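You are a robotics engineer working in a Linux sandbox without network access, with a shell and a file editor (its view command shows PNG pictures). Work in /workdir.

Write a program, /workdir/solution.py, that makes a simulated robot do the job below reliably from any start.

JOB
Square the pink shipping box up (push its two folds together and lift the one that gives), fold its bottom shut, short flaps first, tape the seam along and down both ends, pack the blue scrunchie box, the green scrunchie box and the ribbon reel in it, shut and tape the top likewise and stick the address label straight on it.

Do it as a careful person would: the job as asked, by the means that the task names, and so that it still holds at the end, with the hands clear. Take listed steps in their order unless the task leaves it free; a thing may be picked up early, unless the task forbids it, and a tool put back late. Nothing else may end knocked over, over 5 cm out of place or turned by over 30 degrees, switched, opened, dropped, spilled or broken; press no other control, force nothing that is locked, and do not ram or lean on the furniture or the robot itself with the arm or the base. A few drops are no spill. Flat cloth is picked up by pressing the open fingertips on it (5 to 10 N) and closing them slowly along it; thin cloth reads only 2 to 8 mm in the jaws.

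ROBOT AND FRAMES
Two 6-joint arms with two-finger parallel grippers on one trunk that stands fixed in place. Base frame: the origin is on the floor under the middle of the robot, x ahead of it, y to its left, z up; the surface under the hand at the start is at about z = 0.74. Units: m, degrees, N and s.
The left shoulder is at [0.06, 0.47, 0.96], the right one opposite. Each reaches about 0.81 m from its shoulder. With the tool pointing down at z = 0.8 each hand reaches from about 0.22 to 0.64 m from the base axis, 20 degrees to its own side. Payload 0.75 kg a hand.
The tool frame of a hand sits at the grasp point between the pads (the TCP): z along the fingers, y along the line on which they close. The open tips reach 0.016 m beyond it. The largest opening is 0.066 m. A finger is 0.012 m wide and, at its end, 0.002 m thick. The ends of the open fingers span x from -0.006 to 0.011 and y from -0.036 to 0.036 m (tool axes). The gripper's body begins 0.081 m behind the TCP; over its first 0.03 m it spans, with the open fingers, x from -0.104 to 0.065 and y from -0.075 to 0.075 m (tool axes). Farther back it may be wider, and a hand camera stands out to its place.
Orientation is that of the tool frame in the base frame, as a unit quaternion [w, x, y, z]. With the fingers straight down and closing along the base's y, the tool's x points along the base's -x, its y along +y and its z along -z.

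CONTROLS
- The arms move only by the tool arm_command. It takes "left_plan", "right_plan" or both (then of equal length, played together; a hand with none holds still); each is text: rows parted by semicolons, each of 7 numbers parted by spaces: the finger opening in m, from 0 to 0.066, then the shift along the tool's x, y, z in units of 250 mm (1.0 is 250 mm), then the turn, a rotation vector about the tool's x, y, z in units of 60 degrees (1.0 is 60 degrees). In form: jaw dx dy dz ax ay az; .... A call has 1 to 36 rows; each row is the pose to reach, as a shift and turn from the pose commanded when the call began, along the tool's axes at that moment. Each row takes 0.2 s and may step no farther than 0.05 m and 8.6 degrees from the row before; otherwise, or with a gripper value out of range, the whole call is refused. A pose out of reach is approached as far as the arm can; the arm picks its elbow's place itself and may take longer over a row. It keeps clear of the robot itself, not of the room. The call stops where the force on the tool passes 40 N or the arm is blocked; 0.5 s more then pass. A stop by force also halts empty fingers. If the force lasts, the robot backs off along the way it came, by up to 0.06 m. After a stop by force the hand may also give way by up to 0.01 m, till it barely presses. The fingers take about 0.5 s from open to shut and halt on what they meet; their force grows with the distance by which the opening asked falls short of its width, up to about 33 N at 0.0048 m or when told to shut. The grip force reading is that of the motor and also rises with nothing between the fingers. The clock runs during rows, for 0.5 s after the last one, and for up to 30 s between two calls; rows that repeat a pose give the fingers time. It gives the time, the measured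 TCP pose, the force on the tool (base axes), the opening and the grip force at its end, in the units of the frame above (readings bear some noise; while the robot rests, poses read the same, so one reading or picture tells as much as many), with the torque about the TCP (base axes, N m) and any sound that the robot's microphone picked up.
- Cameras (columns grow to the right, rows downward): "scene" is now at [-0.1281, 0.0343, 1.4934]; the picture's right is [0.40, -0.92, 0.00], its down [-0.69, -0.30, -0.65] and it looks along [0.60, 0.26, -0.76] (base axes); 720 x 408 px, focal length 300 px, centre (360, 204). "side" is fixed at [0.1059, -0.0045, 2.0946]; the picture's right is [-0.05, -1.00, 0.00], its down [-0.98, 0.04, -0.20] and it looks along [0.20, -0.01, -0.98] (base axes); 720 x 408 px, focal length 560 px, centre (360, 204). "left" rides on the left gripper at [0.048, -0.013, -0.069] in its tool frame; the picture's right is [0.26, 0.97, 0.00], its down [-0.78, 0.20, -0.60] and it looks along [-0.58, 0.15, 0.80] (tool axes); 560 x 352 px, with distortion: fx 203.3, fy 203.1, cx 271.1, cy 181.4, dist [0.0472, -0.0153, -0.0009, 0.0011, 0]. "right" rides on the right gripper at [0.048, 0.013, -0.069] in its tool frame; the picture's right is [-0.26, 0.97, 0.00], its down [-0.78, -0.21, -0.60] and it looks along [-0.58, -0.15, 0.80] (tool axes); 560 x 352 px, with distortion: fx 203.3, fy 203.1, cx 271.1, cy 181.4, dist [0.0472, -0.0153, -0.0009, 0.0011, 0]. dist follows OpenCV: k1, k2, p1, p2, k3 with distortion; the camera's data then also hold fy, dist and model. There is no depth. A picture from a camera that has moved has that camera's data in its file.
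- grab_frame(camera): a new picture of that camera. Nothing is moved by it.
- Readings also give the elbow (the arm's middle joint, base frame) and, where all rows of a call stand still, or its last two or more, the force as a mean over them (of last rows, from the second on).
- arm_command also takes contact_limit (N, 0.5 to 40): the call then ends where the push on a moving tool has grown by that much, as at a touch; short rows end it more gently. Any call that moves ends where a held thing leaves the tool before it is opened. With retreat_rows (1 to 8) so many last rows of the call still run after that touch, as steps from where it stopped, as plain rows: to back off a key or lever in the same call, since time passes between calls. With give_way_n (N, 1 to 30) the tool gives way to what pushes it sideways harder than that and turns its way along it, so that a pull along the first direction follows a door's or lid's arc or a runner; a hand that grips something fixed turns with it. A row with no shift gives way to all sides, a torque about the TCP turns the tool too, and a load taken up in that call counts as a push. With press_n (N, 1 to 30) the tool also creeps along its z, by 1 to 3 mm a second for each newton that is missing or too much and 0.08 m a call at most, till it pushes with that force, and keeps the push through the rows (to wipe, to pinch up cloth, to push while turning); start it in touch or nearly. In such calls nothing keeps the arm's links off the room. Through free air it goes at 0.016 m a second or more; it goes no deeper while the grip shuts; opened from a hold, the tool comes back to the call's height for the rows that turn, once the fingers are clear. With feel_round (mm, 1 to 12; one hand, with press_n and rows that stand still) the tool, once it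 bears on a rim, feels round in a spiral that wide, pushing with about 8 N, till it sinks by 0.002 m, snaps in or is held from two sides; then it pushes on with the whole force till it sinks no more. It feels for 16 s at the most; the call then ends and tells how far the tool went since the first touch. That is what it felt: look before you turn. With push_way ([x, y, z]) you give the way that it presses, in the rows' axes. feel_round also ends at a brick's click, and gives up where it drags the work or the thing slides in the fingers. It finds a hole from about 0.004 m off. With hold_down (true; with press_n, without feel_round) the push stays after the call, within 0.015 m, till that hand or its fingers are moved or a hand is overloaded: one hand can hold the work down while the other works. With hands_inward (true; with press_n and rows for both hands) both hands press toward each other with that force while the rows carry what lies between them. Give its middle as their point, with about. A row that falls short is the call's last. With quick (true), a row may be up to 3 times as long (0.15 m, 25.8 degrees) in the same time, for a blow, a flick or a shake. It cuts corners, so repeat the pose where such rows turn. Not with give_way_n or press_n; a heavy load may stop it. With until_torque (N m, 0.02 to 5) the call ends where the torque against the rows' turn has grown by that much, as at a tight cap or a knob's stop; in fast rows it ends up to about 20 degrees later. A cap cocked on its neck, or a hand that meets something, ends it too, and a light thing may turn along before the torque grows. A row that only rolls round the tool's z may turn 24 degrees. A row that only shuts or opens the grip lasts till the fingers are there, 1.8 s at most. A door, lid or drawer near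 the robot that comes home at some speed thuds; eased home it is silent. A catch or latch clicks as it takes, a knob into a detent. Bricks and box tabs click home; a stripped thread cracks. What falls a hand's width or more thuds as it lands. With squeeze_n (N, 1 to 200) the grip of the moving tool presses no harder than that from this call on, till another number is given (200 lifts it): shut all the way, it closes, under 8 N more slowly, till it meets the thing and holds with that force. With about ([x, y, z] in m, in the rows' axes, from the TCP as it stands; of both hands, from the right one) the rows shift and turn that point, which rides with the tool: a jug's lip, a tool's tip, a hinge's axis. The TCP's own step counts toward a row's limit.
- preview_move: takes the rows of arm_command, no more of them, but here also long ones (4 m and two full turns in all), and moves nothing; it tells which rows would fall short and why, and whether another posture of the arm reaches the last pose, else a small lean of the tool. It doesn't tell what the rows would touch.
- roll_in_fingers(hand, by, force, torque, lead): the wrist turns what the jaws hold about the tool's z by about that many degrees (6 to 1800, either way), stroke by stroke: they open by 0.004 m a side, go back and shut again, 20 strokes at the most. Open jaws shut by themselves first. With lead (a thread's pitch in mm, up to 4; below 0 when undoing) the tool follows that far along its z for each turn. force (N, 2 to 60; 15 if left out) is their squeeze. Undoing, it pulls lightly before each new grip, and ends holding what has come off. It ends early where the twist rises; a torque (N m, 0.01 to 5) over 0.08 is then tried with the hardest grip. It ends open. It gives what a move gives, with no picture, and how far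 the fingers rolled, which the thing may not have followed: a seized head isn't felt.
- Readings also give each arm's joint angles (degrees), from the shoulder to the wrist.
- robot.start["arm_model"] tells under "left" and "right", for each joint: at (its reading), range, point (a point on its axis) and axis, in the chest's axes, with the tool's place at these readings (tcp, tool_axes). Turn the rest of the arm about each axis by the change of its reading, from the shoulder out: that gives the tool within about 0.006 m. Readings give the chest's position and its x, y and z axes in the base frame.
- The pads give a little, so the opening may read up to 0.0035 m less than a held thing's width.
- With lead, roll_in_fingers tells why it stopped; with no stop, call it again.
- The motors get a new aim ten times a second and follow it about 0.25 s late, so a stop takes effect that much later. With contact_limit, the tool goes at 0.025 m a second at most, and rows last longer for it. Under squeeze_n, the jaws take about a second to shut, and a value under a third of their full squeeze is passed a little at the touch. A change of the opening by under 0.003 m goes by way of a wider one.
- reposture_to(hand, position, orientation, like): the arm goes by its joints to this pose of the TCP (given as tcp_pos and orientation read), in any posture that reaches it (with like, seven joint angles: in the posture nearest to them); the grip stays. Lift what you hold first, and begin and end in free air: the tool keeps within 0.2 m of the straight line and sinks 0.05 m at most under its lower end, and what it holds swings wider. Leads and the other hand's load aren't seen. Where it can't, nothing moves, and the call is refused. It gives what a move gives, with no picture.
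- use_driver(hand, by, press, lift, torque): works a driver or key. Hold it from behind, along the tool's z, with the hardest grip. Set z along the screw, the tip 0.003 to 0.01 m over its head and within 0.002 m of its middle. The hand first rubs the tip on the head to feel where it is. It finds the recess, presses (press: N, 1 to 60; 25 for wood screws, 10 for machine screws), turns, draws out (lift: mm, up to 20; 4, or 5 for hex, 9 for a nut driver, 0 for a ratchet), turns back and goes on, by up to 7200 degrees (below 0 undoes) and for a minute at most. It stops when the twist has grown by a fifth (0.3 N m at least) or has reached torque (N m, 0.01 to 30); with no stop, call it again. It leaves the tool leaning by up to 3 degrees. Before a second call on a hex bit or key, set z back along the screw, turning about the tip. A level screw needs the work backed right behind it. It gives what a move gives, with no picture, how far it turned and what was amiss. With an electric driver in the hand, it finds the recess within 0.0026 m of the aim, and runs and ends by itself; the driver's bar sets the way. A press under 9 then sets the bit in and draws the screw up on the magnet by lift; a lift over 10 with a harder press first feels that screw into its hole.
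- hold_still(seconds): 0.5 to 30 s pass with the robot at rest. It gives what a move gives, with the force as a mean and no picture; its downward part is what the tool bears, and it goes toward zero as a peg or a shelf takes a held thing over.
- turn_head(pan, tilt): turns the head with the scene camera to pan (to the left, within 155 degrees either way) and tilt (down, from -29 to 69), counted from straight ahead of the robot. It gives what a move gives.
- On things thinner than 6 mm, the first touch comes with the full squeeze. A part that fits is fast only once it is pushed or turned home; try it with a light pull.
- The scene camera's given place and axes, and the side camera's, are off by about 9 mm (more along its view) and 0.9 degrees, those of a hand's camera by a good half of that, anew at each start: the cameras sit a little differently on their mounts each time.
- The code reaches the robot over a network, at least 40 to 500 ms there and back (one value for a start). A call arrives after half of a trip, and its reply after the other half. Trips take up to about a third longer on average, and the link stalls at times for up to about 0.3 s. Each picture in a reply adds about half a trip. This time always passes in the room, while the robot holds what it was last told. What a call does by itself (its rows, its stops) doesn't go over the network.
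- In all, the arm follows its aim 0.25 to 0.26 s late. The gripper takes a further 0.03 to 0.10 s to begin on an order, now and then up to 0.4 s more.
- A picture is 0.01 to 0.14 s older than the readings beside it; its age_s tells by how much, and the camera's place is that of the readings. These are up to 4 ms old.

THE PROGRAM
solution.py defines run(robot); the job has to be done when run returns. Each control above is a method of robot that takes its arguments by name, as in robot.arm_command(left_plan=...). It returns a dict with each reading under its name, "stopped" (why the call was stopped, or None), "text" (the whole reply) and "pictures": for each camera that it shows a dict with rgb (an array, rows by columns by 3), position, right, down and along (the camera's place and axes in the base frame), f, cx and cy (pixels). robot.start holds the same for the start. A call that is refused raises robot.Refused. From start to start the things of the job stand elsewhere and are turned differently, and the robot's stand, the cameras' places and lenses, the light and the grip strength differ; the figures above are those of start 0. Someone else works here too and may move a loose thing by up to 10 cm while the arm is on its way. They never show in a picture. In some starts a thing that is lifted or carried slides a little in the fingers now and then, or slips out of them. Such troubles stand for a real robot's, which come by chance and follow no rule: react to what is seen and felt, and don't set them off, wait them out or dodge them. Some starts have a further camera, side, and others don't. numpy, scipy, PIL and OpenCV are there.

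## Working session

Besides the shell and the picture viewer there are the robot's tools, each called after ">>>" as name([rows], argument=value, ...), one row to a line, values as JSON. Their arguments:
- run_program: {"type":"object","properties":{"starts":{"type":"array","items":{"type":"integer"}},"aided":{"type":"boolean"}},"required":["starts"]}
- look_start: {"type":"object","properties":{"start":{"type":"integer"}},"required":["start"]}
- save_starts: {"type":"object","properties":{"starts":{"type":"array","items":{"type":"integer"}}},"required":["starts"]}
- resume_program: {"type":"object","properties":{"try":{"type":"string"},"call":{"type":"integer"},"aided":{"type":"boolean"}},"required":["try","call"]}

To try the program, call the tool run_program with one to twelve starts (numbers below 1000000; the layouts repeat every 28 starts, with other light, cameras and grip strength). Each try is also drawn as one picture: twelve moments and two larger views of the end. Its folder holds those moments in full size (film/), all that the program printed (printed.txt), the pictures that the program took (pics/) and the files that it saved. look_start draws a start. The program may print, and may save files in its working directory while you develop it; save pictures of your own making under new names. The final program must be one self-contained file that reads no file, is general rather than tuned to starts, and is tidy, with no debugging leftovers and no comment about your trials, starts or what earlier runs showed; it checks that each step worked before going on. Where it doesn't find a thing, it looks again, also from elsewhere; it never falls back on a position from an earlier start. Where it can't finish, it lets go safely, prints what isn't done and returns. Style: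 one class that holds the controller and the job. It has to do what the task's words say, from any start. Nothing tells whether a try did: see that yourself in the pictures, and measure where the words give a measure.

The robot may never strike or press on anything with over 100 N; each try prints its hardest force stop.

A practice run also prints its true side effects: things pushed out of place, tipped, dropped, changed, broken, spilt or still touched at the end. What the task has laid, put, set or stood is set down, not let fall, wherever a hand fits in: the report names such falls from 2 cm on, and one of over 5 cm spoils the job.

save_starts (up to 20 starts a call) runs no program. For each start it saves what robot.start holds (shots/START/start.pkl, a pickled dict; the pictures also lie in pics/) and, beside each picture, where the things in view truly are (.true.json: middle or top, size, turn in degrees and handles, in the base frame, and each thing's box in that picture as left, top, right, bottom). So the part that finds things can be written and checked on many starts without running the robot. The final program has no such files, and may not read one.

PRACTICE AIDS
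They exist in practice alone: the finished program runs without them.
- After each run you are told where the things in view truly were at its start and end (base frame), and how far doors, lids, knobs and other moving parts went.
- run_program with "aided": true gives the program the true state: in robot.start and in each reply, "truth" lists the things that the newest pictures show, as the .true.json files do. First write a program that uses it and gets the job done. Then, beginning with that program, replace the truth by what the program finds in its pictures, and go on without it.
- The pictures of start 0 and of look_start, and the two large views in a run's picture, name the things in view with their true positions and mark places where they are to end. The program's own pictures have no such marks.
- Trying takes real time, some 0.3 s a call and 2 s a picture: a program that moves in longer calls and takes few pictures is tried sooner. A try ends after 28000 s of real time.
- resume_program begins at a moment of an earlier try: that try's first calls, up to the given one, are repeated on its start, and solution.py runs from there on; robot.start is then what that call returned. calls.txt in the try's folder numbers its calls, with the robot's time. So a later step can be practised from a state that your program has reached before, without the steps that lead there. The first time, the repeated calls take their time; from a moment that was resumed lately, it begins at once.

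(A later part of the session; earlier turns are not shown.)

```bash
cd /workdir/dev; cat p0_head.py p2_ctl.py
```

```text
"""Squares, tapes, packs and labels the pink shipping box."""
import re

import cv2
import numpy as np
from scipy.ndimage import map_coordinates
from scipy.optimize import least_squares
from scipy.spatial.transform import Rotation

HANDS = ("left", "right")
TABLE = 0.74
UP = np.array([0.0, 0.0, 1.0])
OPEN = 0.066
TIP = np.array([0.0035, 0.0, 0.016])  # the fingers' end in the tool frame

# Arms: six joints (waist, shoulder, elbow, forearm roll, wrist pitch, wrist roll), in degrees.
SHOULDER = {"left": np.array([0.06, 0.47, 0.96]), "right": np.array([0.06, -0.47, 0.96])}
MIRROR = {"left": -1, "right": 1}
JOINT_LOW = np.array([-175.0, -104, 2, -175, -105, -175])
JOINT_HIGH = np.array([175.0, 70, 178, 175, 126, 175])
FLANGE = np.array([[0.0, 0, 1], [0, 1, 0], [-1, 0, 0]])
SAG = np.array([0, 0.2, 0.08, 0.55, 0.5, 0])  # degrees per N m
DRAG = np.array([0.2, 0.62, 0.55, 0.28, 0.34, 0.27])  # degrees by which a moving joint trails
DRAG_PER_LOAD = np.array([0, 0.08, 0, 0, 0, 0])


def vec(*parts):
    return np.array(parts, float)


def unit(v):
    v = np.asarray(v, float)
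    return v / np.linalg.norm(v, axis=-1, keepdims=True)


def sin(deg):
    return np.sin(np.radians(deg))


def cos(deg):
    return np.cos(np.radians(deg))


def wrap(deg, period=360):
    return (deg + period / 2) % period - period / 2


def heading(deg):
    return vec(cos(deg), sin(deg), 0)


def bearing(v):
    return float(np.degrees(np.arctan2(v[1], v[0])))


def rx(deg):
    return np.array([[1, 0, 0], [0, cos(deg), -sin(deg)], [0, sin(deg), cos(deg)]])


def ry(deg):
    return np.array([[cos(deg), 0, sin(deg)], [0, 1, 0], [-sin(deg), 0, cos(deg)]])


def rz(deg):
    return np.array([[cos(deg), -sin(deg), 0], [sin(deg), cos(deg), 0], [0, 0, 1]])


def turned(rotvec):
    """Rotation matrix of a rotation vector in degrees."""
    return cv2.Rodrigues(np.radians(np.asarray(rotvec, float)))[0]


def turn_of(matrix):
    """Rotation vector, in degrees, of a rotation matrix."""
    return Rotation.from_matrix(matrix).as_rotvec(degrees=True)


def tool(z, x=None, y=None):
    """Tool axes with the fingers along z and the x or the y axis as near as may be to the one given."""
    z = unit(z)
    if x is None:
        x = np.cross(y, z)
    x = unit(x - z * (z @ x))
    return np.column_stack([x, np.cross(z, x), z])


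def blend(a, b, t):
    """The pose a fraction t of the way from pose a to pose b."""
    return a[0] + t * (b[0] - a[0]), a[1] @ turned(t * turn_of(a[1].T @ b[1]))


def links(hand, q):
    """Tool position and axes, elbow, wrist and joint axes of an arm."""
    side = MIRROR[hand]
    waist = rz(side * q[0])
    elbow = SHOULDER[hand] + waist @ ry(q[1]) @ vec(0.06, 0, 0.3)
    forearm = waist @ ry(q[1] + q[2] - 90)
    wrist = elbow + 0.3 * forearm[:, 0]
    pitched = forearm @ rx(side * q[3]) @ ry(q[4])
    axes = [side * UP, waist[:, 1], waist[:, 1], side * forearm[:, 0], pitched[:, 1], side * pitched[:, 0]]
    return wrist + 0.2 * pitched[:, 0], pitched @ rx(side * q[5]) @ FLANGE, elbow, wrist, np.array(axes)


def forward(hand, q):
    return links(hand, q)[:2]


def inverse(hand, p, R, like=None):
    """Joint angles for a tool pose (the solution nearest to like), or None beyond the arm's reach."""
    side, upper, fore = MIRROR[hand], np.hypot(0.06, 0.3), 0.3
    w = p - 0.2 * R[:, 2] - SHOULDER[hand]
    d = np.linalg.norm(w)
    if not 0.05 < d < upper + fore - 2e-4:
        return None
    rise = np.degrees(np.arcsin(w[2] / d))
    q2 = 78.69 - rise - np.degrees(np.arccos((upper**2 + d * d - fore**2) / (2 * upper * d)))
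    pitch = np.degrees(np.arccos((fore**2 + d * d - upper**2) / (2 * fore * d))) - rise
    m = (rz(bearing(w)) @ ry(pitch)).T @ R @ FLANGE.T
    q4, q6 = side * bearing((-m[2, 0], m[1, 0])), side * bearing((m[0, 2], m[0, 1]))
    q = vec(side * bearing(w), q2, pitch - q2 + 90, q4, np.degrees(np.arccos(np.clip(m[0, 0], -1, 1))), q6)
    if like is None:
        return q
    flipped = vec(*q[:3], wrap(q4 + 180), -q[4], wrap(q6 + 180))
    return min(q, flipped, key=lambda option: np.linalg.norm(option - like))


def joint_loads(hand, q, carried=None):
    """Torque of gravity on each joint; carried is a held thing's mass and its middle in the tool frame."""
    p, R, elbow, wrist, axes = links(hand, q)
    shoulder = SHOULDER[hand]
    masses = [(0.79, shoulder + 0.65 * (elbow - shoulder), 1), (0.73, elbow + 0.63 * (wrist - elbow), 2),
              (0.8, wrist + R @ vec(-0.005, 0, 0.08), 5)]
    if carried:
        masses.append((carried[0], p + R @ carried[1], 5))
    pivots = np.array([shoulder, shoulder, elbow, wrist, wrist, wrist])
    loads = np.zeros(6)
    for mass, middle, last in masses:
        arm = middle - pivots
        loads[:last + 1] += (9.81 * mass * (arm[:, 0] * axes[:, 1] - arm[:, 1] * axes[:, 0]))[:last + 1]
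    return loads


class Failed(Exception):
    """A step did not work and cannot be mended."""


class Packer:
    def __init__(self, robot):
        self.robot = robot
        self.last = robot.start
        self.offset = {h: np.zeros(6) for h in HANDS}  # true joint angles less the readings
        self.trim = {h: np.zeros((2, 6)) for h in HANDS}  # learnt lag of each joint, going down and up
        self.way = {h: np.zeros(6) for h in HANDS}  # which way each joint last went, -1 to 1
        self.carried = {h: None for h in HANDS}
        self.jaw = {h: OPEN for h in HANDS}
        self.joints = {h: self.read_joints(h) for h in HANDS}  # true angles aimed at
        self.sent = {h: self.read_pose(h) for h in HANDS}  # the pose that the robot was told
        self.setup()

    # ------------------------------------------------------------------ arm control

    def read_joints(self, hand):
        return np.delete(np.array(self.last[hand + "_joint angles"], float), 2)

    def read_pose(self, hand):
        w, x, y, z = self.last[hand + "_orientation"]
        return vec(*self.last[hand + "_tcp_pos"]), Rotation.from_quat([x, y, z, w]).as_matrix()

    def here(self, hand):
        """Where the tool truly is."""
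        q = self.read_joints(hand)
        p, R = forward(hand, q + self.offset[hand])
        return p + self.read_pose(hand)[0] - forward(hand, q)[0], R

    def aim(self, hand):
        return forward(hand, self.joints[hand])

    def short(self, hand):
        """How far the tool lies off its aim: what it touches pushes it this way."""
        return self.here(hand)[0] - self.aim(hand)[0]

    def width(self, hand):
        return self.last[hand + "_gripper_width"]

    def command_for(self, hand, q, way):
        """The pose to ask for so that the soft joints come to the true angles q."""
        loads = joint_loads(hand, q, self.carried[hand])
        down, up = self.trim[hand]
        lag = SAG * loads - way * (DRAG + DRAG_PER_LOAD * np.abs(loads)) + (up + down + way * (up - down)) / 2
        asked = q - self.offset[hand] - lag
        asked[2] = max(asked[2], 14.0)
        return forward(hand, asked)

    def reach(self, hand, p, R, like=None):
        q = inverse(hand, p, R, like)
        if q is None or np.any(q - self.offset[hand] < JOINT_LOW) or np.any(q - self.offset[hand] > JOINT_HIGH):
            raise Failed(f"the {hand} hand cannot reach {np.round(p, 3)}")
        return q

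    def play(self, tracks, **options):
        """Runs tracks (hand: list of true joint angles and opening) together. False if the robot stopped."""
        count = max(len(track) for track in tracks.values())
        state = {h: (self.sent[h], self.joints[h], self.way[h], self.jaw[h]) for h in tracks}
        rows = []
        for k in range(count):
            goal, parts = {}, 1
            for hand, track in tracks.items():
                q, jaw = track[min(k, len(track) - 1)]
                pose, before, way, _ = state[hand]
                way = np.clip(way + 6 * (q - before) / DRAG, -1, 1)
                goal[hand] = (self.command_for(hand, q, way), q, way, jaw)
                parts = max(parts, np.linalg.norm(goal[hand][0][0] - pose[0]) / 0.048,
                            np.linalg.norm(turn_of(pose[1].T @ goal[hand][0][1])) / 8.4)
            parts = int(np.ceil(parts))
            for i in range(1, parts + 1):
                rows.append({h: (blend(state[h][0], goal[h][0], i / parts), *goal[h][1:]) for h in tracks})
            state = goal
        calls = int(np.ceil(len(rows) / 36))
        for k in range(calls):
            if not self.send(rows[k * len(rows) // calls:(k + 1) * len(rows) // calls], options):
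                return False
        return True

    def send(self, rows, options):
        plans, begun = {}, dict(self.sent)
        for hand in rows[0]:
            p0, R0 = self.sent[hand]
            numbers = [(jaw, *(R0.T @ (p - p0) / 0.25), *(turn_of(R0.T @ R) / 60))
                       for (p, R), _, _, jaw in (row[hand] for row in rows)]
            plans[hand + "_plan"] = "; ".join(" ".join(f"{x:.5f}" for x in row) for row in numbers)
        self.last = self.robot.arm_command(**plans, **options)
        for hand in rows[0]:
            self.sent[hand], self.joints[hand], self.way[hand], self.jaw[hand] = rows[-1][hand]
        self.trace(rows[0])
        if not self.last["stopped"]:
            return True
        for hand in rows[0]:
            self.joints[hand] = self.read_joints(hand) + self.offset[hand]
            self.way[hand] = np.zeros(6)
            self.sent[hand] = self.command_for(hand, self.joints[hand], self.way[hand])
        return False

    def lines(self, ways, speed, turn):
        """Tracks for straight lines through (position, axes, opening); None or left out means unchanged."""
        now = {h: (*self.aim(h), self.jaw[h]) for h in ways}
        q = {h: self.joints[h] for h in ways}
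        tracks = {h: [] for h in ways}
        for k in range(max(len(way) for way in ways.values())):
            goal, steps = {}, 1
            for hand, way in ways.items():
                given = (*(way[k] if k < len(way) else ()), None, None, None)
                goal[hand] = tuple(old if new is None else new for old, new in zip(now[hand], given))
                steps = max(steps, np.linalg.norm(goal[hand][0] - now[hand][0]) / (0.2 * speed),
                            np.linalg.norm(turn_of(now[hand][1].T @ goal[hand][1])) / (0.2 * turn))
            steps = int(np.ceil(steps - 1e-6))
            for hand in ways:
                for i in range(1, steps + 1):
                    q[hand] = self.reach(hand, *blend(now[hand], goal[hand], i / steps), q[hand])
                    tracks[hand].append((q[hand], goal[hand][2]))
            now = goal
        return tracks

    def go(self, left=None, right=None, speed=0.15, turn=36, **options):
        ways = {h: w if isinstance(w, list) else [w] for h, w in zip(HANDS, (left, right)) if w}
        return self.play(self.lines(ways, speed, turn), **options)

    def move(self, hand, p=None, R=None, jaw=None, **options):
        return self.go(**{hand: (p, R, jaw)}, **options)

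    def shift(self, hand, by, **options):
        return self.move(hand, self.aim(hand)[0] + by, **options)

    def grip(self, hand, jaw, **options):
        return self.play({hand: [(self.joints[hand], jaw)] * 2}, **options)

    def learn(self, *hands):
        """After a move through free air: takes what each joint still lags into its trim."""
        for hand in hands:
            error = np.clip(self.read_joints(hand) + self.offset[hand] - self.joints[hand], -0.6, 0.6)
            self.trim[hand][0] += 0.6 * error * (self.way[hand] < -0.9)
            self.trim[hand][1] += 0.6 * error * (self.way[hand] > 0.9)

    def jump(self, hand, p, R, raised=False):
        """Goes to a pose by the joints, which also makes the commanded pose known; raised bends the wrist up."""
        q = self.reach(hand, p, R, vec(0, 0, 0, 0, -1e6 if raised else 1e6, 0))
        way = np.sign(q - self.joints[hand])
        pose = self.command_for(hand, q, way)
        x, y, z, w = Rotation.from_matrix(pose[1]).as_quat()
        self.last = self.robot.reposture_to(hand=hand, position=pose[0].tolist(),
                                            orientation=[float(v) for v in (w, x, y, z)],
                                            like=np.insert(q - self.offset[hand], 2, 0).tolist())
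        self.sent[hand], self.joints[hand], self.way[hand] = pose, q, way
        self.trace([hand])


    def swing(self, hand, *postures):
        """Goes through these joint angles with all joints turning evenly."""
        track, start = [], self.joints[hand]
        for q in postures:
            steps = int((np.abs(q - start) / (4, 4, 4, 7, 6, 7)).max()) + 1
            track += [(start + (q - start) * (i + 1) / steps, self.jaw[hand]) for i in range(steps)]
            start = q
        return self.play({hand: track})
```

```bash
cd /workdir/dev; cat p4_job.py dbg.py
```

```text
    # ------------------------------------------------------------------ the box

    def frame(self):
        """The box's middle on the floor, and its long and short axes."""
        return vec(*self.box[:2], 0), heading(self.box[2]), heading(self.box[2] + 90)

    def both(self, pairs, **options):
        return self.go(left=[pair[0] for pair in pairs], right=[pair[1] for pair in pairs], **options)

    def wait(self, seconds):
        self.last = self.robot.hold_still(seconds=seconds)

    def overbend(self, begun, place):
        """With both short flaps in the jaws: turns them past square and back, and sets the box at place."""
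        was = self.box.copy()

        def poses(angle, part):
            self.box = was + part * (place - was)
            c, e, _ = self.frame()
            t = heading(self.box[2] + angle)
            c[2] = 0.962
            return (c - 0.105 * e, tool(t * sin(20 - 20 * part) - UP * cos(20 - 20 * part), x=-t)), (c + 0.105 * e, tool(-UP, x=-t))

        self.both([poses(begun + k * (148 - begun), min(1, 1.5 * k)) for k in np.linspace(0, 1, 7)[1:]], turn=30)
        self.wait(2)
        self.both([poses(120, 1), poses(93, 1)], turn=30)
        self.play({h: [(self.joints[h], 0.03)] * 3 for h in HANDS})
        self.go(**{h: (self.aim(h)[0] + 0.055 * UP,) for h in HANDS})

    def on_flap(self, hinge, inward, R, angle, radius, gap=0.0):
        """Pose of shut fingers whose tip bears on a flap folded in by angle."""
        p = hinge + radius * (cos(angle) * UP + sin(angle) * inward) + (0.005 + gap) * (sin(angle) * UP - cos(angle) * inward)
        return p - R @ TIP, R, 0.0

    def fold_short_flaps(self, rim, most):
        c, e, n = self.frame()
        c[2] = rim - 0.0035

        def poses(angle, radius=0.045, gap=0.0):
            lean = np.interp(angle, [90, 150], [25, 10])
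            return [self.on_flap(c - 0.104 * d, d, tool(d * sin(lean) - UP * cos(lean), x=-n), angle, radius, gap) for d in (e, -e)]

        for hand, pose in zip(HANDS, poses(0, 0.12, 0.02)):
            self.jump(hand, *pose[:2])
        self.both([poses(0, 0.1, 0.015), poses(0, 0.045, 0.012)])
        self.both([poses(angle) for angle in np.linspace(0, most, 8)], speed=0.1)
        self.wait(10)
        self.both([poses(angle) for angle in (110, 85, 60)], speed=0.1)
        self.go(left=(self.aim("left")[0] + 0.07 * UP - 0.05 * e,), right=(self.aim("right")[0] + 0.02 * UP,))

    def fold_long_flaps(self, rim):
        def pinch(side, angle, back=0.0):
            c, e, n = self.frame()
            out = cos(angle) * UP - side * sin(angle) * n
            R = tool(cos(20) * e - sin(20) * out, x=-out)
            return c + side * 0.075 * n - 0.085 * e + 0.048 * out - back * R[:, 2] + (rim - 0.002) * UP, R

        self.shift("left", 0.03 * UP - 0.04 * self.frame()[1])
        self.shift("right", 0.07 * UP)
        self.jump("left", pinch(1, 0, 0.07)[0] + 0.03 * UP, pinch(1, 0)[1], raised=True)
        self.go(left=[(*pinch(1, 0, 0.05), 0.03), pinch(1, 0)], speed=0.08)
        self.grip("left", 0)
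        self.box = vec(0.36, -0.15, -62)
        c, e, n = self.frame()
        c[2] = rim
        level = tool(-UP, x=n)
        spot = c - 0.035 * n - level @ TIP
        beyond = spot + 0.04 * e + 0.065 * n
        slant = tool(cos(20) * e - sin(20) * UP, x=-UP)
        hold = c - 0.06 * e - slant @ TIP + 0.005 * UP
        self.go(left=[pinch(1, 0)], speed=0.06)
        self.note("moved")
        self.jump("right", spot + 0.11 * UP, level)
        self.go(right=[(spot + 0.05 * UP, level, OPEN), (spot - 0.009 * UP,)], speed=0.08)
        self.note("holding %.1f" % (1e3 * self.width("left")))
        self.go(left=[pinch(1, angle) for angle in (18, 36, 54, 72)], turn=25)
        self.note("far 72 %.1f" % (1e3 * self.width("left")))
        self.go(right=[(spot + 0.045 * UP,), (beyond + 0.045 * UP,), (beyond + 0.02 * UP,)], speed=0.1)
        self.note("taken over")
        self.go(left=[(None, None, 0.012), (None, None, 0.012), pinch(1, 72, 0.06)], speed=0.1)
        self.go(left=[(*pinch(-1, 0, 0.07), 0.03), pinch(-1, 0, 0.05), pinch(-1, 0)], right=[(beyond - 0.001 * UP,)])
        self.grip("left", 0)
        self.note("holding %.1f" % (1e3 * self.width("left")))
        self.go(left=[pinch(-1, angle) for angle in (18, 36, 54, 74)], turn=25)
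        self.note("near 74 %.1f" % (1e3 * self.width("left")))
        self.wait(4)
        self.go(left=[pinch(-1, 57), pinch(-1, 40), (None, None, 0.016), (None, None, 0.016), pinch(-1, 40, 0.06)], turn=30)
        self.note("let go")
        self.go(left=[(hold - 0.07 * e - 0.025 * n + 0.075 * UP, slant, OPEN), (hold - 0.025 * n + 0.07 * UP,)])
        self.go(left=[(hold - 0.014 * n + 0.04 * UP,), (hold + 0.012 * UP,), (hold - 0.008 * UP,)], speed=0.06)
        self.note("held")
        self.go(right=[(beyond + 0.04 * UP,), (beyond + 0.08 * UP + 0.05 * e - 0.03 * n, tool(-UP, x=n + 0.6 * e))])
        self.note("alone")

    def take_gun(self, place, yaw):
        u, v = heading(yaw), heading(yaw + 90)
        R = tool(u * cos(55) - UP * sin(55), x=-u)
        p = place - 0.045 * u - 0.017 * v
        p[2] = 0.766
        self.gun_home = p, R
        self.gun_axes = R.T @ turned(3 * v) @ np.column_stack([u, v, UP])
        self.roller = self.gun_axes @ vec(0.183, -0.041, 0.003)
        self.jump("right", p - 0.06 * R[:, 2] + 0.1 * UP, turned(-15 * v) @ R, raised=True)
        self.move("right", p - 0.05 * R[:, 2], R, 0.05)
        self.learn("right")
        self.move("right", p, speed=0.06)
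        self.grip("right", 0)
        self.carried["right"] = (0.3, self.gun_axes @ vec(0.07, 0.015, 0))
        self.go(right=[(p + 0.02 * UP,), (p + 0.12 * UP, turned(-20 * v) @ R)], speed=0.08)

    def return_gun(self):
        p, R = self.gun_home
        self.go(right=[(p + 0.02 * UP, R), (p + 0.001 * UP,)], speed=0.06)
        self.carried["right"] = None
        self.grip("right", 0.05)
        self.go(right=[(p - 0.05 * R[:, 2],), (p - 0.06 * R[:, 2] + 0.1 * UP, R @ ry(-15))])

    def gun_pose(self, along, height, lean):
        """Pose of the right hand that has the gun's roller at this place over the seam."""
        c, e, n = self.frame()
        R = np.column_stack([sin(lean) * e - cos(lean) * UP, cos(lean) * e + sin(lean) * UP, -n]) @ self.gun_axes.T
        return c + along * e + height * UP - R @ self.roller, R

    def tape_seam(self, rim):
        c, e, n = self.frame()
        top, end = rim + 0.003, 0.1085

        def roll(*spots, speed=0.035):
            self.go(right=[self.gun_pose(along, top + height, lean) for along, height, lean in spots], speed=speed, turn=15)

        lifted = self.joints["right"]
        above = self.reach("right", *self.gun_pose(end + 0.02, top + 0.055, 8))
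        aside = vec(lifted[0], *above[1:])
        self.swing("right", aside, above)
        self.shift("left", -0.01 * UP)
        roll((end + 0.021, -0.05, 7), speed=0.08)
        self.note("ready")
        self.save("e")
        roll((end - 0.01, -0.05, 7), (end - 0.01, 0.002, 7))
        self.note("up")
        roll((end - 0.006, 0.012, 8), (end - 0.003, 0.02, 9), (end - 0.004, 0.006, 14), (0.024, 0.003, 25))
        self.note("on top")
        slant = tool(0.5 * e - 0.5 * n - 0.7 * UP, x=-UP)
        spot = c - 0.02 * e + 0.056 * n + top * UP - slant @ TIP
        self.shift("left", 0.055 * UP)
        self.swing("left", self.reach("left", spot + 0.05 * UP - 0.03 * e + 0.02 * n, slant))
        self.go(left=[(spot + 0.02 * UP, slant, 0.0), (spot - 0.016 * UP,)], speed=0.05)
        self.note("anchored")
        roll((-0.087, -0.001, 40), (-end - 0.03, -0.001, 40))
        self.note("edge")
        self.save("f")
        roll((-end - 0.025, -0.002, 50), (-end, -0.003, 50), (-end + 0.001, -0.028, 58), (-end + 0.001, -0.053, 62))
        self.note("down")
        self.save("g")
        roll((-end - 0.03, -0.05, 52), (-end - 0.04, -0.03, 35), (-end - 0.035, 0.04, 20))
        self.go(right=[self.gun_pose(0, top + 0.06, 20), self.gun_pose(0.1, top + 0.06, 10)], speed=0.08)
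        self.note("away")
        self.shift("left", 0.06 * UP)
        self.swing("right", above, aside, lifted)

import pickle, time, os, builtins
_LOG=[]
def log(*a):
    if not _LOG: _LOG.append(open('log.txt','w'))
    builtins.print(*a,file=_LOG[0],flush=True)
def f3(v): return '['+' '.join('%.3f'%x for x in v)+']'
def f1(v): return '['+' '.join('%.1f'%x for x in v)+']'
def f0(v): return '['+' '.join('%.0f'%x for x in v)+']'
DOWN=np.diag([-1.,1,-1])
class Counted:
    def __init__(s,r,n=0): s._r=r; s.n=n; s.start=r.start; s.Refused=r.Refused; s.truth=r.start.get('truth')
    def __getattr__(s,k):
        f=getattr(s._r,k)
        def g(**kw):
            s.n+=1; o=f(**kw)
            if 'truth' in o: s.truth=o['truth']
            return o
        return g
class Dev(Packer):
    def setup(s):
        if hasattr(Packer,'setup'): Packer.setup(s)
    verbose=True
    def trace(s,hs):
        r=s.last
        for h in hs if s.verbose or r['stopped'] else ():
            p,R=s.aim(h); p2,R2=s.here(h)
            log('#%d t%.0f'%(s.robot.n,r['t']),h[0],f3(p),'e',f1((p2-p)*1e3),f1(turn_of(R2@R.T)),'F',f0(r[h+'_wrist_force']),'w%.1f'%(1e3*r[h+'_gripper_width']),'q',f0(s.read_joints(h)))
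        extra=[l for l in r['text'].split('\n') if not l.startswith(('t:','left_','right_','chest','head','left joints','right joints','truth','stops so far'))]
        if extra: log('   >>',' | '.join(extra)[:420])
    def snap(s,*cams):
        for c in cams: r=s.robot.grab_frame(camera=c)
        return r['pictures'][c]
    def T(s,name):
        l=[t for t in s.robot.truth or [] if t['name']==name]; return l[0] if l else None
    def info(s,tag='',cam=None):
        if cam: s.snap(cam)
        o=[]
        for t in s.robot.truth or []:
            n=t['name']
            if n=='pink shipping box': o.append('BOX %s yaw %s tilt %s'%(f3(t['centre']),t['yaw'],t['tilt']))
            elif n.startswith('pink') and 'now' in t: o.append('%s=%g'%(n.split()[3][0].upper()+n.split()[4][0],t['now']+0.0)) if abs(t['now'])>0.15 and n[-9:] not in('back wall','ight wall') else None
            elif 'tape' in n: o.append('%s %s yaw %s tilt %s'%(n,t.get('centre'),t.get('yaw'),t.get('tilt')))
        log('   ',tag,' '.join(sorted(o,key=lambda x:(len(x)<12,x[1],x))))
    def note(s,tag):
        s.info('%s t%.0f short %s %s F %s %s'%(tag,s.last['t'],f0(s.short('left')*1e3),f0(s.short('right')*1e3),f0(s.last['left_wrist_force']),f0(s.last['right_wrist_force'])))
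    def true_box(s):
        s.snap('side'); b=s.T('pink shipping box'); e=heading(b['yaw'])
        s.box=vec(*(vec(*b['centre'])+0.075*np.cross(UP,e))[:2],b['yaw'])
    def save(s,name):
        log('== checkpoint',name,'call',s.robot.n)
        pickle.dump((s.robot.n,{k:v for k,v in s.__dict__.items() if k not in('robot','last')}|{'_truth':s.robot.truth}),open('ck_%s.pkl'%name,'wb'))
def begin(robot,ck=None):
    s=Dev(Counted(robot))
    if ck:
        n,d=pickle.load(open('/workdir/runs/%s/ck_%s.pkl'%ck,'rb')); s.robot.n=n; s.__dict__.update(d)
    return s
def sync(s,*hs):
    for h in hs:
        q=s.read_joints(h)+s.offset[h]; s.joints[h]=q; s.jump(h,*forward(h,q),raised=q[4]<0)
CAL3={'left':vec(-0.96,-0.69,0.72,1.71,-0.2,0.3),'right':vec(-1.51,-0.27,-0.1,2.56,1.24,-1.05)}
def calibrated(robot):
    s=begin(robot)
    for h in HANDS: s.offset[h]=CAL3[h].copy(); s.joints[h]=s.read_joints(h)+s.offset[h]
    return s
```

```bash
cd /workdir/dev; for f in e5 e7 e10 e23 e24 e33 e36; do echo "#### $f"; cat $f.py; done
```

```text
#### e5
def run(robot):
    s=begin(robot,('008_start3','a')); s.verbose=False
    e=heading(-85); n=np.cross(UP,e)
    lean=lambda d,a: tool(d*sin(a)-UP*cos(a),x=-d)
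    tip=vec(-0.002,0,0.016)
    L=s.aim('left')[0]+s.aim('left')[1]@tip+0.002*e; R=s.aim('right')[0]+s.aim('right')[1]@tip-0.002*e
    L[2]=TABLE+0.002; R[2]=TABLE+0.002   # touch level, as read
    def P(th,push,zl=0.002,dz=0.0,al=28,ar=0,lift=0):
        RL,RR=lean(e,al),lean(-e,ar)
        back=-0.3*max(push,0)*n
        C=R+0.15*(cos(th)-1)*e+(0.15*(sin(th)-sin(2))+0.002+dz+lift)*UP-lift**2/0.72*e
        return (L+zl*UP+push*e+back-RL@tip,RL,0),(C-push*e+back-RR@tip,RR,0)
    def seq(ps,speed=0.05):
        return s.go(left=[p[0] for p in ps],right=[p[1] for p in ps],speed=speed)
    T=lambda h:s.here(h)[0]+s.here(h)[1]@tip
    def rep(tag):
        s.info('%s d=%.1f F %s %s short %s %s'%(tag,np.linalg.norm(T('left')-T('right'))*1e3,f0(s.last['left_wrist_force']),f0(s.last['right_wrist_force']),f0(s.short('left')*1e3),f0(s.short('right')*1e3)))
    def wall():
        w=s.T('pink shipping box left wall') or s.T('pink shipping box right wall'); return w['now']
    s.snap('side')
    seq([P(2,-0.007,0.009,0.004),P(2,-0.004,0.002),P(2,0.003,0.002),P(2,0.019,0.007,0.005)]); rep('push')
    for lift in(0.01,0.02,0.03,0.04,0.05,0.06):
        seq([P(2,0.019,0.007,0.005,lift=lift)]); rep('lift %.2f'%lift)
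    if wall()<15: return
    s.save('a')
    for t in(35,50,65,70):
        seq([P(t,0.005,0.005,0.0)],0.1); rep('arc %d'%t)
    s.save('b')
    s.robot.hold_still(seconds=5); rep('held')
    for k in range(4):
        s.shift('right',0.006*(e*cos(10*k)+UP*sin(10*k)),speed=0.03); rep('out')
    s.shift('right',0.03*UP+0.02*e); rep('up')
    s.shift('right',0.03*UP+0.02*e); rep('up')
    s.robot.hold_still(seconds=5); rep('later')
    s.snap('scene','side')
#### e7
N0=33
def run(robot):
    s=begin(robot,('015_start3','b')); s.robot.n=N0
    for h in HANDS:
        s.joints[h]=s.read_joints(h)+s.offset[h]
    s.sent['right']=s.command_for('right',s.joints['right'],s.way['right'])
    e=heading(-86); n=np.cross(UP,e)
    s.shift('left',0.12*UP-0.01*e,speed=0.1)
    s.jump('left',vec(0.33,0.25,1.0),tool(-UP,x=vec(-1,0,0)))
    z=unit((n*cos(60)-e*sin(60))*cos(28)-UP*sin(28)); R=tool(z,y=UP)
    g=vec(0.325,-0.125,0.813)-0.018*n+0.0*e+0.003*UP
    s.move('right',vec(0.36,-0.28,0.98),jaw=0.055)
    s.jump('right',g-0.05*z+0.1*UP,R)
    s.move('right',g-0.05*z-0.008*UP); s.snap('right'); s.move('right',g,speed=0.06); s.snap('right'); 
    s.grip('right',0); s.snap('side'); s.info('gripped')
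    s.shift('right',0.10*UP); s.info('lifted'); s.snap('scene','side')
    s.save('a')
    Rd=tool(-UP*cos(60)-e*sin(60),y=n)
    p=vec(0.46,-0.10,TABLE+0.246-0.02+0.03)
    s.go(right=[(s.aim('right')[0]+0.06*UP,),(p,Rd)],turn=25); s.snap('side'); s.info('hanging')
    s.shift('right',-0.032*UP,speed=0.04); s.info('down')
    s.grip('right',0.03); s.info('open'); s.shift('right',-0.06*Rd[:,2]); s.snap('right','scene','side'); s.info('free')
    s.save('b')
#### e10
def run(robot):
    s=begin(robot,('021_start3','b')); s.verbose=False
    s.snap('side')
    b=s.T('pink shipping box'); e=heading(b['yaw']); n=np.cross(UP,e); c=vec(*b['centre'])
    def wall():
        for nm in('left wall','right wall','back wall'):
            w=s.T('pink shipping box '+nm)
            if w: return w['now'] if nm!='back wall' else 180-w['now']
    t=lambda th: cos(th)*e+sin(th)*n
    m=c+0.075*t(26.8); m[2]=0.962
    def P(th,jaw=None,dz=0):
        R=tool(-UP,x=-t(th))
        return (m-0.105*e+dz*UP,tool(-UP*cos(20)+t(th)*sin(20),x=-t(th)),jaw),(m+0.105*e+dz*UP,R,jaw)
    def seq(ps,speed=0.08,**k): return s.go(left=[p[0] for p in ps],right=[p[1] for p in ps],speed=speed,**k)
    def rep(tag): s.info('%s short %s %s w %.1f %.1f'%(tag,f0(s.short('left')*1e3),f0(s.short('right')*1e3),s.width('left')*1e3,s.width('right')*1e3))
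    s.shift('right',0.08*UP)
    a,b=P(27,0.03,0.055)
    s.jump('left',*a[:2]); s.jump('right',*b[:2]); seq([P(27,0.03,0.05)]); s.snap('left','right')
    seq([P(27,0.03)]); seq([P(27,0.0)]); seq([P(27,0.0)]); s.snap('side'); rep('gripped')
    s.save('a')
    now=27; m[:2]=0.40,-0.035
    for th in(90,110,130,145):
        seq([P(x) for x in np.linspace(now,th,4)[1:]],turn=30); rep('to %d'%th)
        if th==145: s.snap('scene','side')
        now=th-50
        seq([P(x) for x in np.linspace(th,now,3)[1:]],turn=30); rep('   back')
        s.play({h:[(s.joints[h],0.04)]*3 for h in HANDS}); rep('   free')
        if th<145: s.play({h:[(s.joints[h],0.0)]*3 for h in HANDS})
    seq([P(now,None,0.06)]); s.snap('scene','side'); rep('up')
    s.save('b')
#### e23
def pinch(side,c,yaw,roll,gap):
    e,n=heading(yaw),heading(yaw+90)
    d=-UP*cos(roll)+n*sin(roll)
    phi=(28 if roll<90 else 40)*cos(roll)
    R=tool(side*e*cos(phi)+d*sin(phi),x=d)
    return c-side*e*(0.1055+0.0055*abs(sin(phi))+gap)-R@TIP,R,OPEN
def run(robot):
    s=begin(robot,('046_start3','h')); s.verbose=True
    s.shift('left',0.06*UP)
    p,R=s.gun_home; v=heading(11+90)
    lifted=s.reach('right',p+0.12*UP,turned(-20*v)@R,vec(0,0,0,0,-1e6,0))
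    above=s.reach('right',*s.gun_pose(0.1335,0.97,8))
    s.swing('right',above,vec(lifted[0],*above[1:]),lifted)
    s.go(right=[(p+0.02*UP,R),(p+0.001*UP,)],speed=0.06)
    s.info('down','side')
    s.carried['right']=None
    s.grip('right',0.05)
    s.go(right=[(p-0.05*R[:,2],),(p-0.06*R[:,2]+0.1*UP,turned(-15*v)@R)])
    s.true_box(); s.info('back'); s.save('a')
    c,e,n=s.frame(); c[2]=0.9145-0.065; yaw=s.box[2]
    P=lambda c,yaw,roll,gap:[pinch(k,c,yaw,roll,gap) for k in(1,-1)]
    for h,q in zip(HANDS,P(c+0.04*UP,yaw,0,0.05)): s.jump(h,*q[:2],raised=True)
    s.both([P(c,yaw,0,0.03),P(c,yaw,0,0.01)],speed=0.08); s.learn(*HANDS)
    s.both([P(c,yaw,0,-0.009)],speed=0.03); s.note('pinched'); s.save('b')
    s.both([P(c+0.03*UP,yaw,0,-0.009)],speed=0.06); s.note('lifted')
    m=vec(.36,-.12,.92)
    s.both([P(m,-80,0,-0.009)],speed=0.08); s.note('up')
    s.both([P(m,-80,r,-0.009) for r in range(10,91,10)],speed=0.08,turn=30); s.note('90'); s.snap('scene')
    s.both([P(m,-80,r,-0.009) for r in range(100,181,10)],speed=0.08,turn=30); s.note('180')
    g=vec(.335,-.06,TABLE+0.065)
    s.both([P(g+0.025*UP,-90,180,-0.009)],speed=0.08); s.note('over'); s.snap('scene')
    s.both([P(g-0.002*UP,-90,180,-0.009)],speed=0.03); s.note('down')
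    s.both([P(g,-90,180,0.02),P(g+0.08*UP,-90,180,0.06)],speed=0.06); s.note('free'); s.snap('scene'); s.true_box(); log(s.box); s.save('c')
#### e24
def lean_to(m,lean): return tool(-UP*cos(lean)-m*sin(lean),x=m)
def run(robot):
    s=begin(robot,('047_start3','c')); s.verbose=True
    def rep(tag):
        s.snap('side'); log('  ',tag,[(t['name'][:6],t['centre'],t['yaw'],t['tilt']) for t in s.robot.truth if t['name'] in('scrunchie box','ribbon reel','pink shipping box')])
    s.box=vec(.3495,-.0605,-91.7); c,e,n=s.frame()
    s.shift('right',vec(0,-0.06,0.05))
    s.shift('left',vec(0,0.04,0.08))
    first=True
    for at,m,lean,off,h,spot,tilt,floor in ((vec(.338,.217,0),heading(100),30,.023,.034,(.04,.034),15,.748),(vec(.426,.267,0),heading(95),30,.023,.034,(-.028,.034),-7,.748),(vec(.524,.184,0),heading(140),28,0,.027,(0,.028),4,.782)):
        R=lean_to(m,lean); tip=at-off*m+(TABLE+h-0.014)*UP; p=tip-R@TIP
        if first: s.jump('left',p+0.12*UP,R); first=False
        else: s.move('left',p+0.12*UP,R)
        s.go(left=[(p+0.04*UP,R,OPEN)]); s.learn('left'); s.snap('left')
        s.move('left',p,speed=0.06); s.grip('left',0)
        B=turned(tilt*-n); Rp=B@lean_to(-n,lean)
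        B=B if (Rp[:,2]@e)*tilt>=0 else turned(tilt*n); Rp=B@lean_to(-n,lean)
        q=c+spot[0]*e+spot[1]*n+(floor+h-0.014+0.026*abs(sin(tilt))+0.003)*UP-Rp@TIP
        hi=q.copy(); hi[2]=0.97
        Rh=turned(turn_of(B)*0+15*np.cross(e,UP)*1)@Rp
        Rh=Rh if Rh[:,2]@e>Rp[:,2]@e else turned(-15*np.cross(e,UP))@Rp
        s.go(left=[(p+0.05*UP,),(vec(p[0],p[1],0.97),),(hi,Rh)],speed=0.12); s.snap('left')
        s.go(left=[(vec(q[0],q[1],0.9),Rp)],speed=0.06); s.learn('left')
        s.go(left=[(q+0.02*UP,)],speed=0.05)
        s.go(left=[(q,)],speed=0.03); rep('down'); s.snap('scene')
        s.grip('left',0.061); rep('open')
        s.go(left=[(vec(q[0],q[1],0.9),),(hi,Rh),(hi+vec(0.02,0.15,0),)],speed=0.08); rep('out')
    s.snap('scene'); s.save('a')
#### e33
def run(robot):
    s=begin(robot,('050_start3','a')); s.verbose=False
    f=heading(13); a=heading(103)
    def P(fw,side,up,pitch=20,roll=0,yaw=0):
        R=rz(yaw)@turned(roll*f)@tool(f*cos(pitch)-UP*sin(pitch),x=-a); return L+fw*f+side*a+up*UP-R@TIP,R
    def rep(tag):
        t=s.T('address label'); u=s.T('label feeder'); d=np.linalg.norm(vec(*t['centre'])-u['centre']) if t and u else 1
        log('   ',tag,'t%.0f'%s.last['t'],'e',f1(1e3*s.short('left')),f1(turn_of(s.here('left')[1]@s.aim('left')[1].T)),'F',f0(s.last['left_wrist_force']),s.last['left_torque'],'w%.1f'%(1e3*s.width('left')),t and (t['centre'],t['yaw'],t['tilt'],t['foot_top_z']),u and (u['centre'],u['yaw'],u['tilt']),'%.3f'%d,[l[:40] for l in s.last['text'].split('\n') if 'heard' in l or 'stopped' in l])
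        return d>0.069 or t['tilt']>u['tilt']+3 or abs(t['yaw']-u['yaw'])>2
    L=vec(.596,.204,.816)
    s.snap('left'); d=-0.016
    s.go(left=[(*P(-0.05,0,0.002,12),0.02),P(d,0,0.002,12)],speed=0.05); rep('in')
    s.grip('left',0); rep('gripped')
    for yaw in (3,6,9,12,15,20,10,0,-10,-20):
        ok=s.go(left=P(d,0,0.002,12,0,yaw),speed=0.03,turn=15)
        done=rep(yaw)
        if done or not ok: break
    s.snap('left')
    if done:
        s.go(left=[P(d,0,0.012,12,0,yaw),P(d-0.03,0,0.03,12,0,yaw)],speed=0.03); rep('away'); s.snap('left')
        s.go(left=[P(d-0.08,0,0.06,12,0,0)],speed=0.05); rep('away'); s.snap('left','scene')
    s.save('b')
#### e36
def run(robot):
    s=begin(robot,('057_start3','b')); s.verbose=False
    s.box=vec(.351,-.1475,-64); c,e,n=s.frame(); top=0.841; C=c-0.033*n+top*UP
    def P(al,up,pitch,slip=14):
        d=heading(-64+slip); R=tool(d*cos(pitch)-UP*sin(pitch),y=-UP); return C+al*e+up*UP-R@(TIP+vec(0,0,0.006)),R
    def rep(tag):
        t=s.T('address label'); q=t and vec(*t['centre'])-C
        log('   ',tag,'t%.0f'%s.last['t'],'e',f1(1e3*s.short('left')),f1(1e3*s.short('right')),'w%.1f'%(1e3*s.width('left')),t and (f0(1e3*vec(q@e,q@n,q[2])),t['yaw'],t['tilt'],t['foot_top_z']),f0(s.read_joints('left')),[l[:40] for l in s.last['text'].split('\n') if 'heard' in l or 'stopped' in l])
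    s.shift('left',0.04*UP)
    s.go(left=[P(-0.012,0.07,25)],speed=0.12); s.learn('left'); s.snap('left'); rep('above'); s.save('a')
    for al,up,pitch in((-0.008,0.03,30),(-0.008,0.02,30),(-0.009,0.012,30),(-0.01,0.005,32),(-0.01,0.0,35),(-0.01,-0.004,35)):
        s.go(left=[P(al,up,pitch)],speed=0.03); rep(up)
    s.snap('left'); s.save('b')
    s.go(left=[(*P(-0.01,0.003,35),0.008)],speed=0.03); rep('open')
    p,R=s.aim('left')
    for k in(0.005,0.01,0.02,0.04):
        s.move('left',p-k*R[:,2],speed=0.03); rep('back')
        if k in(0.01,0.04): s.snap('left')
    s.save('c')
    s.snap('scene')
```

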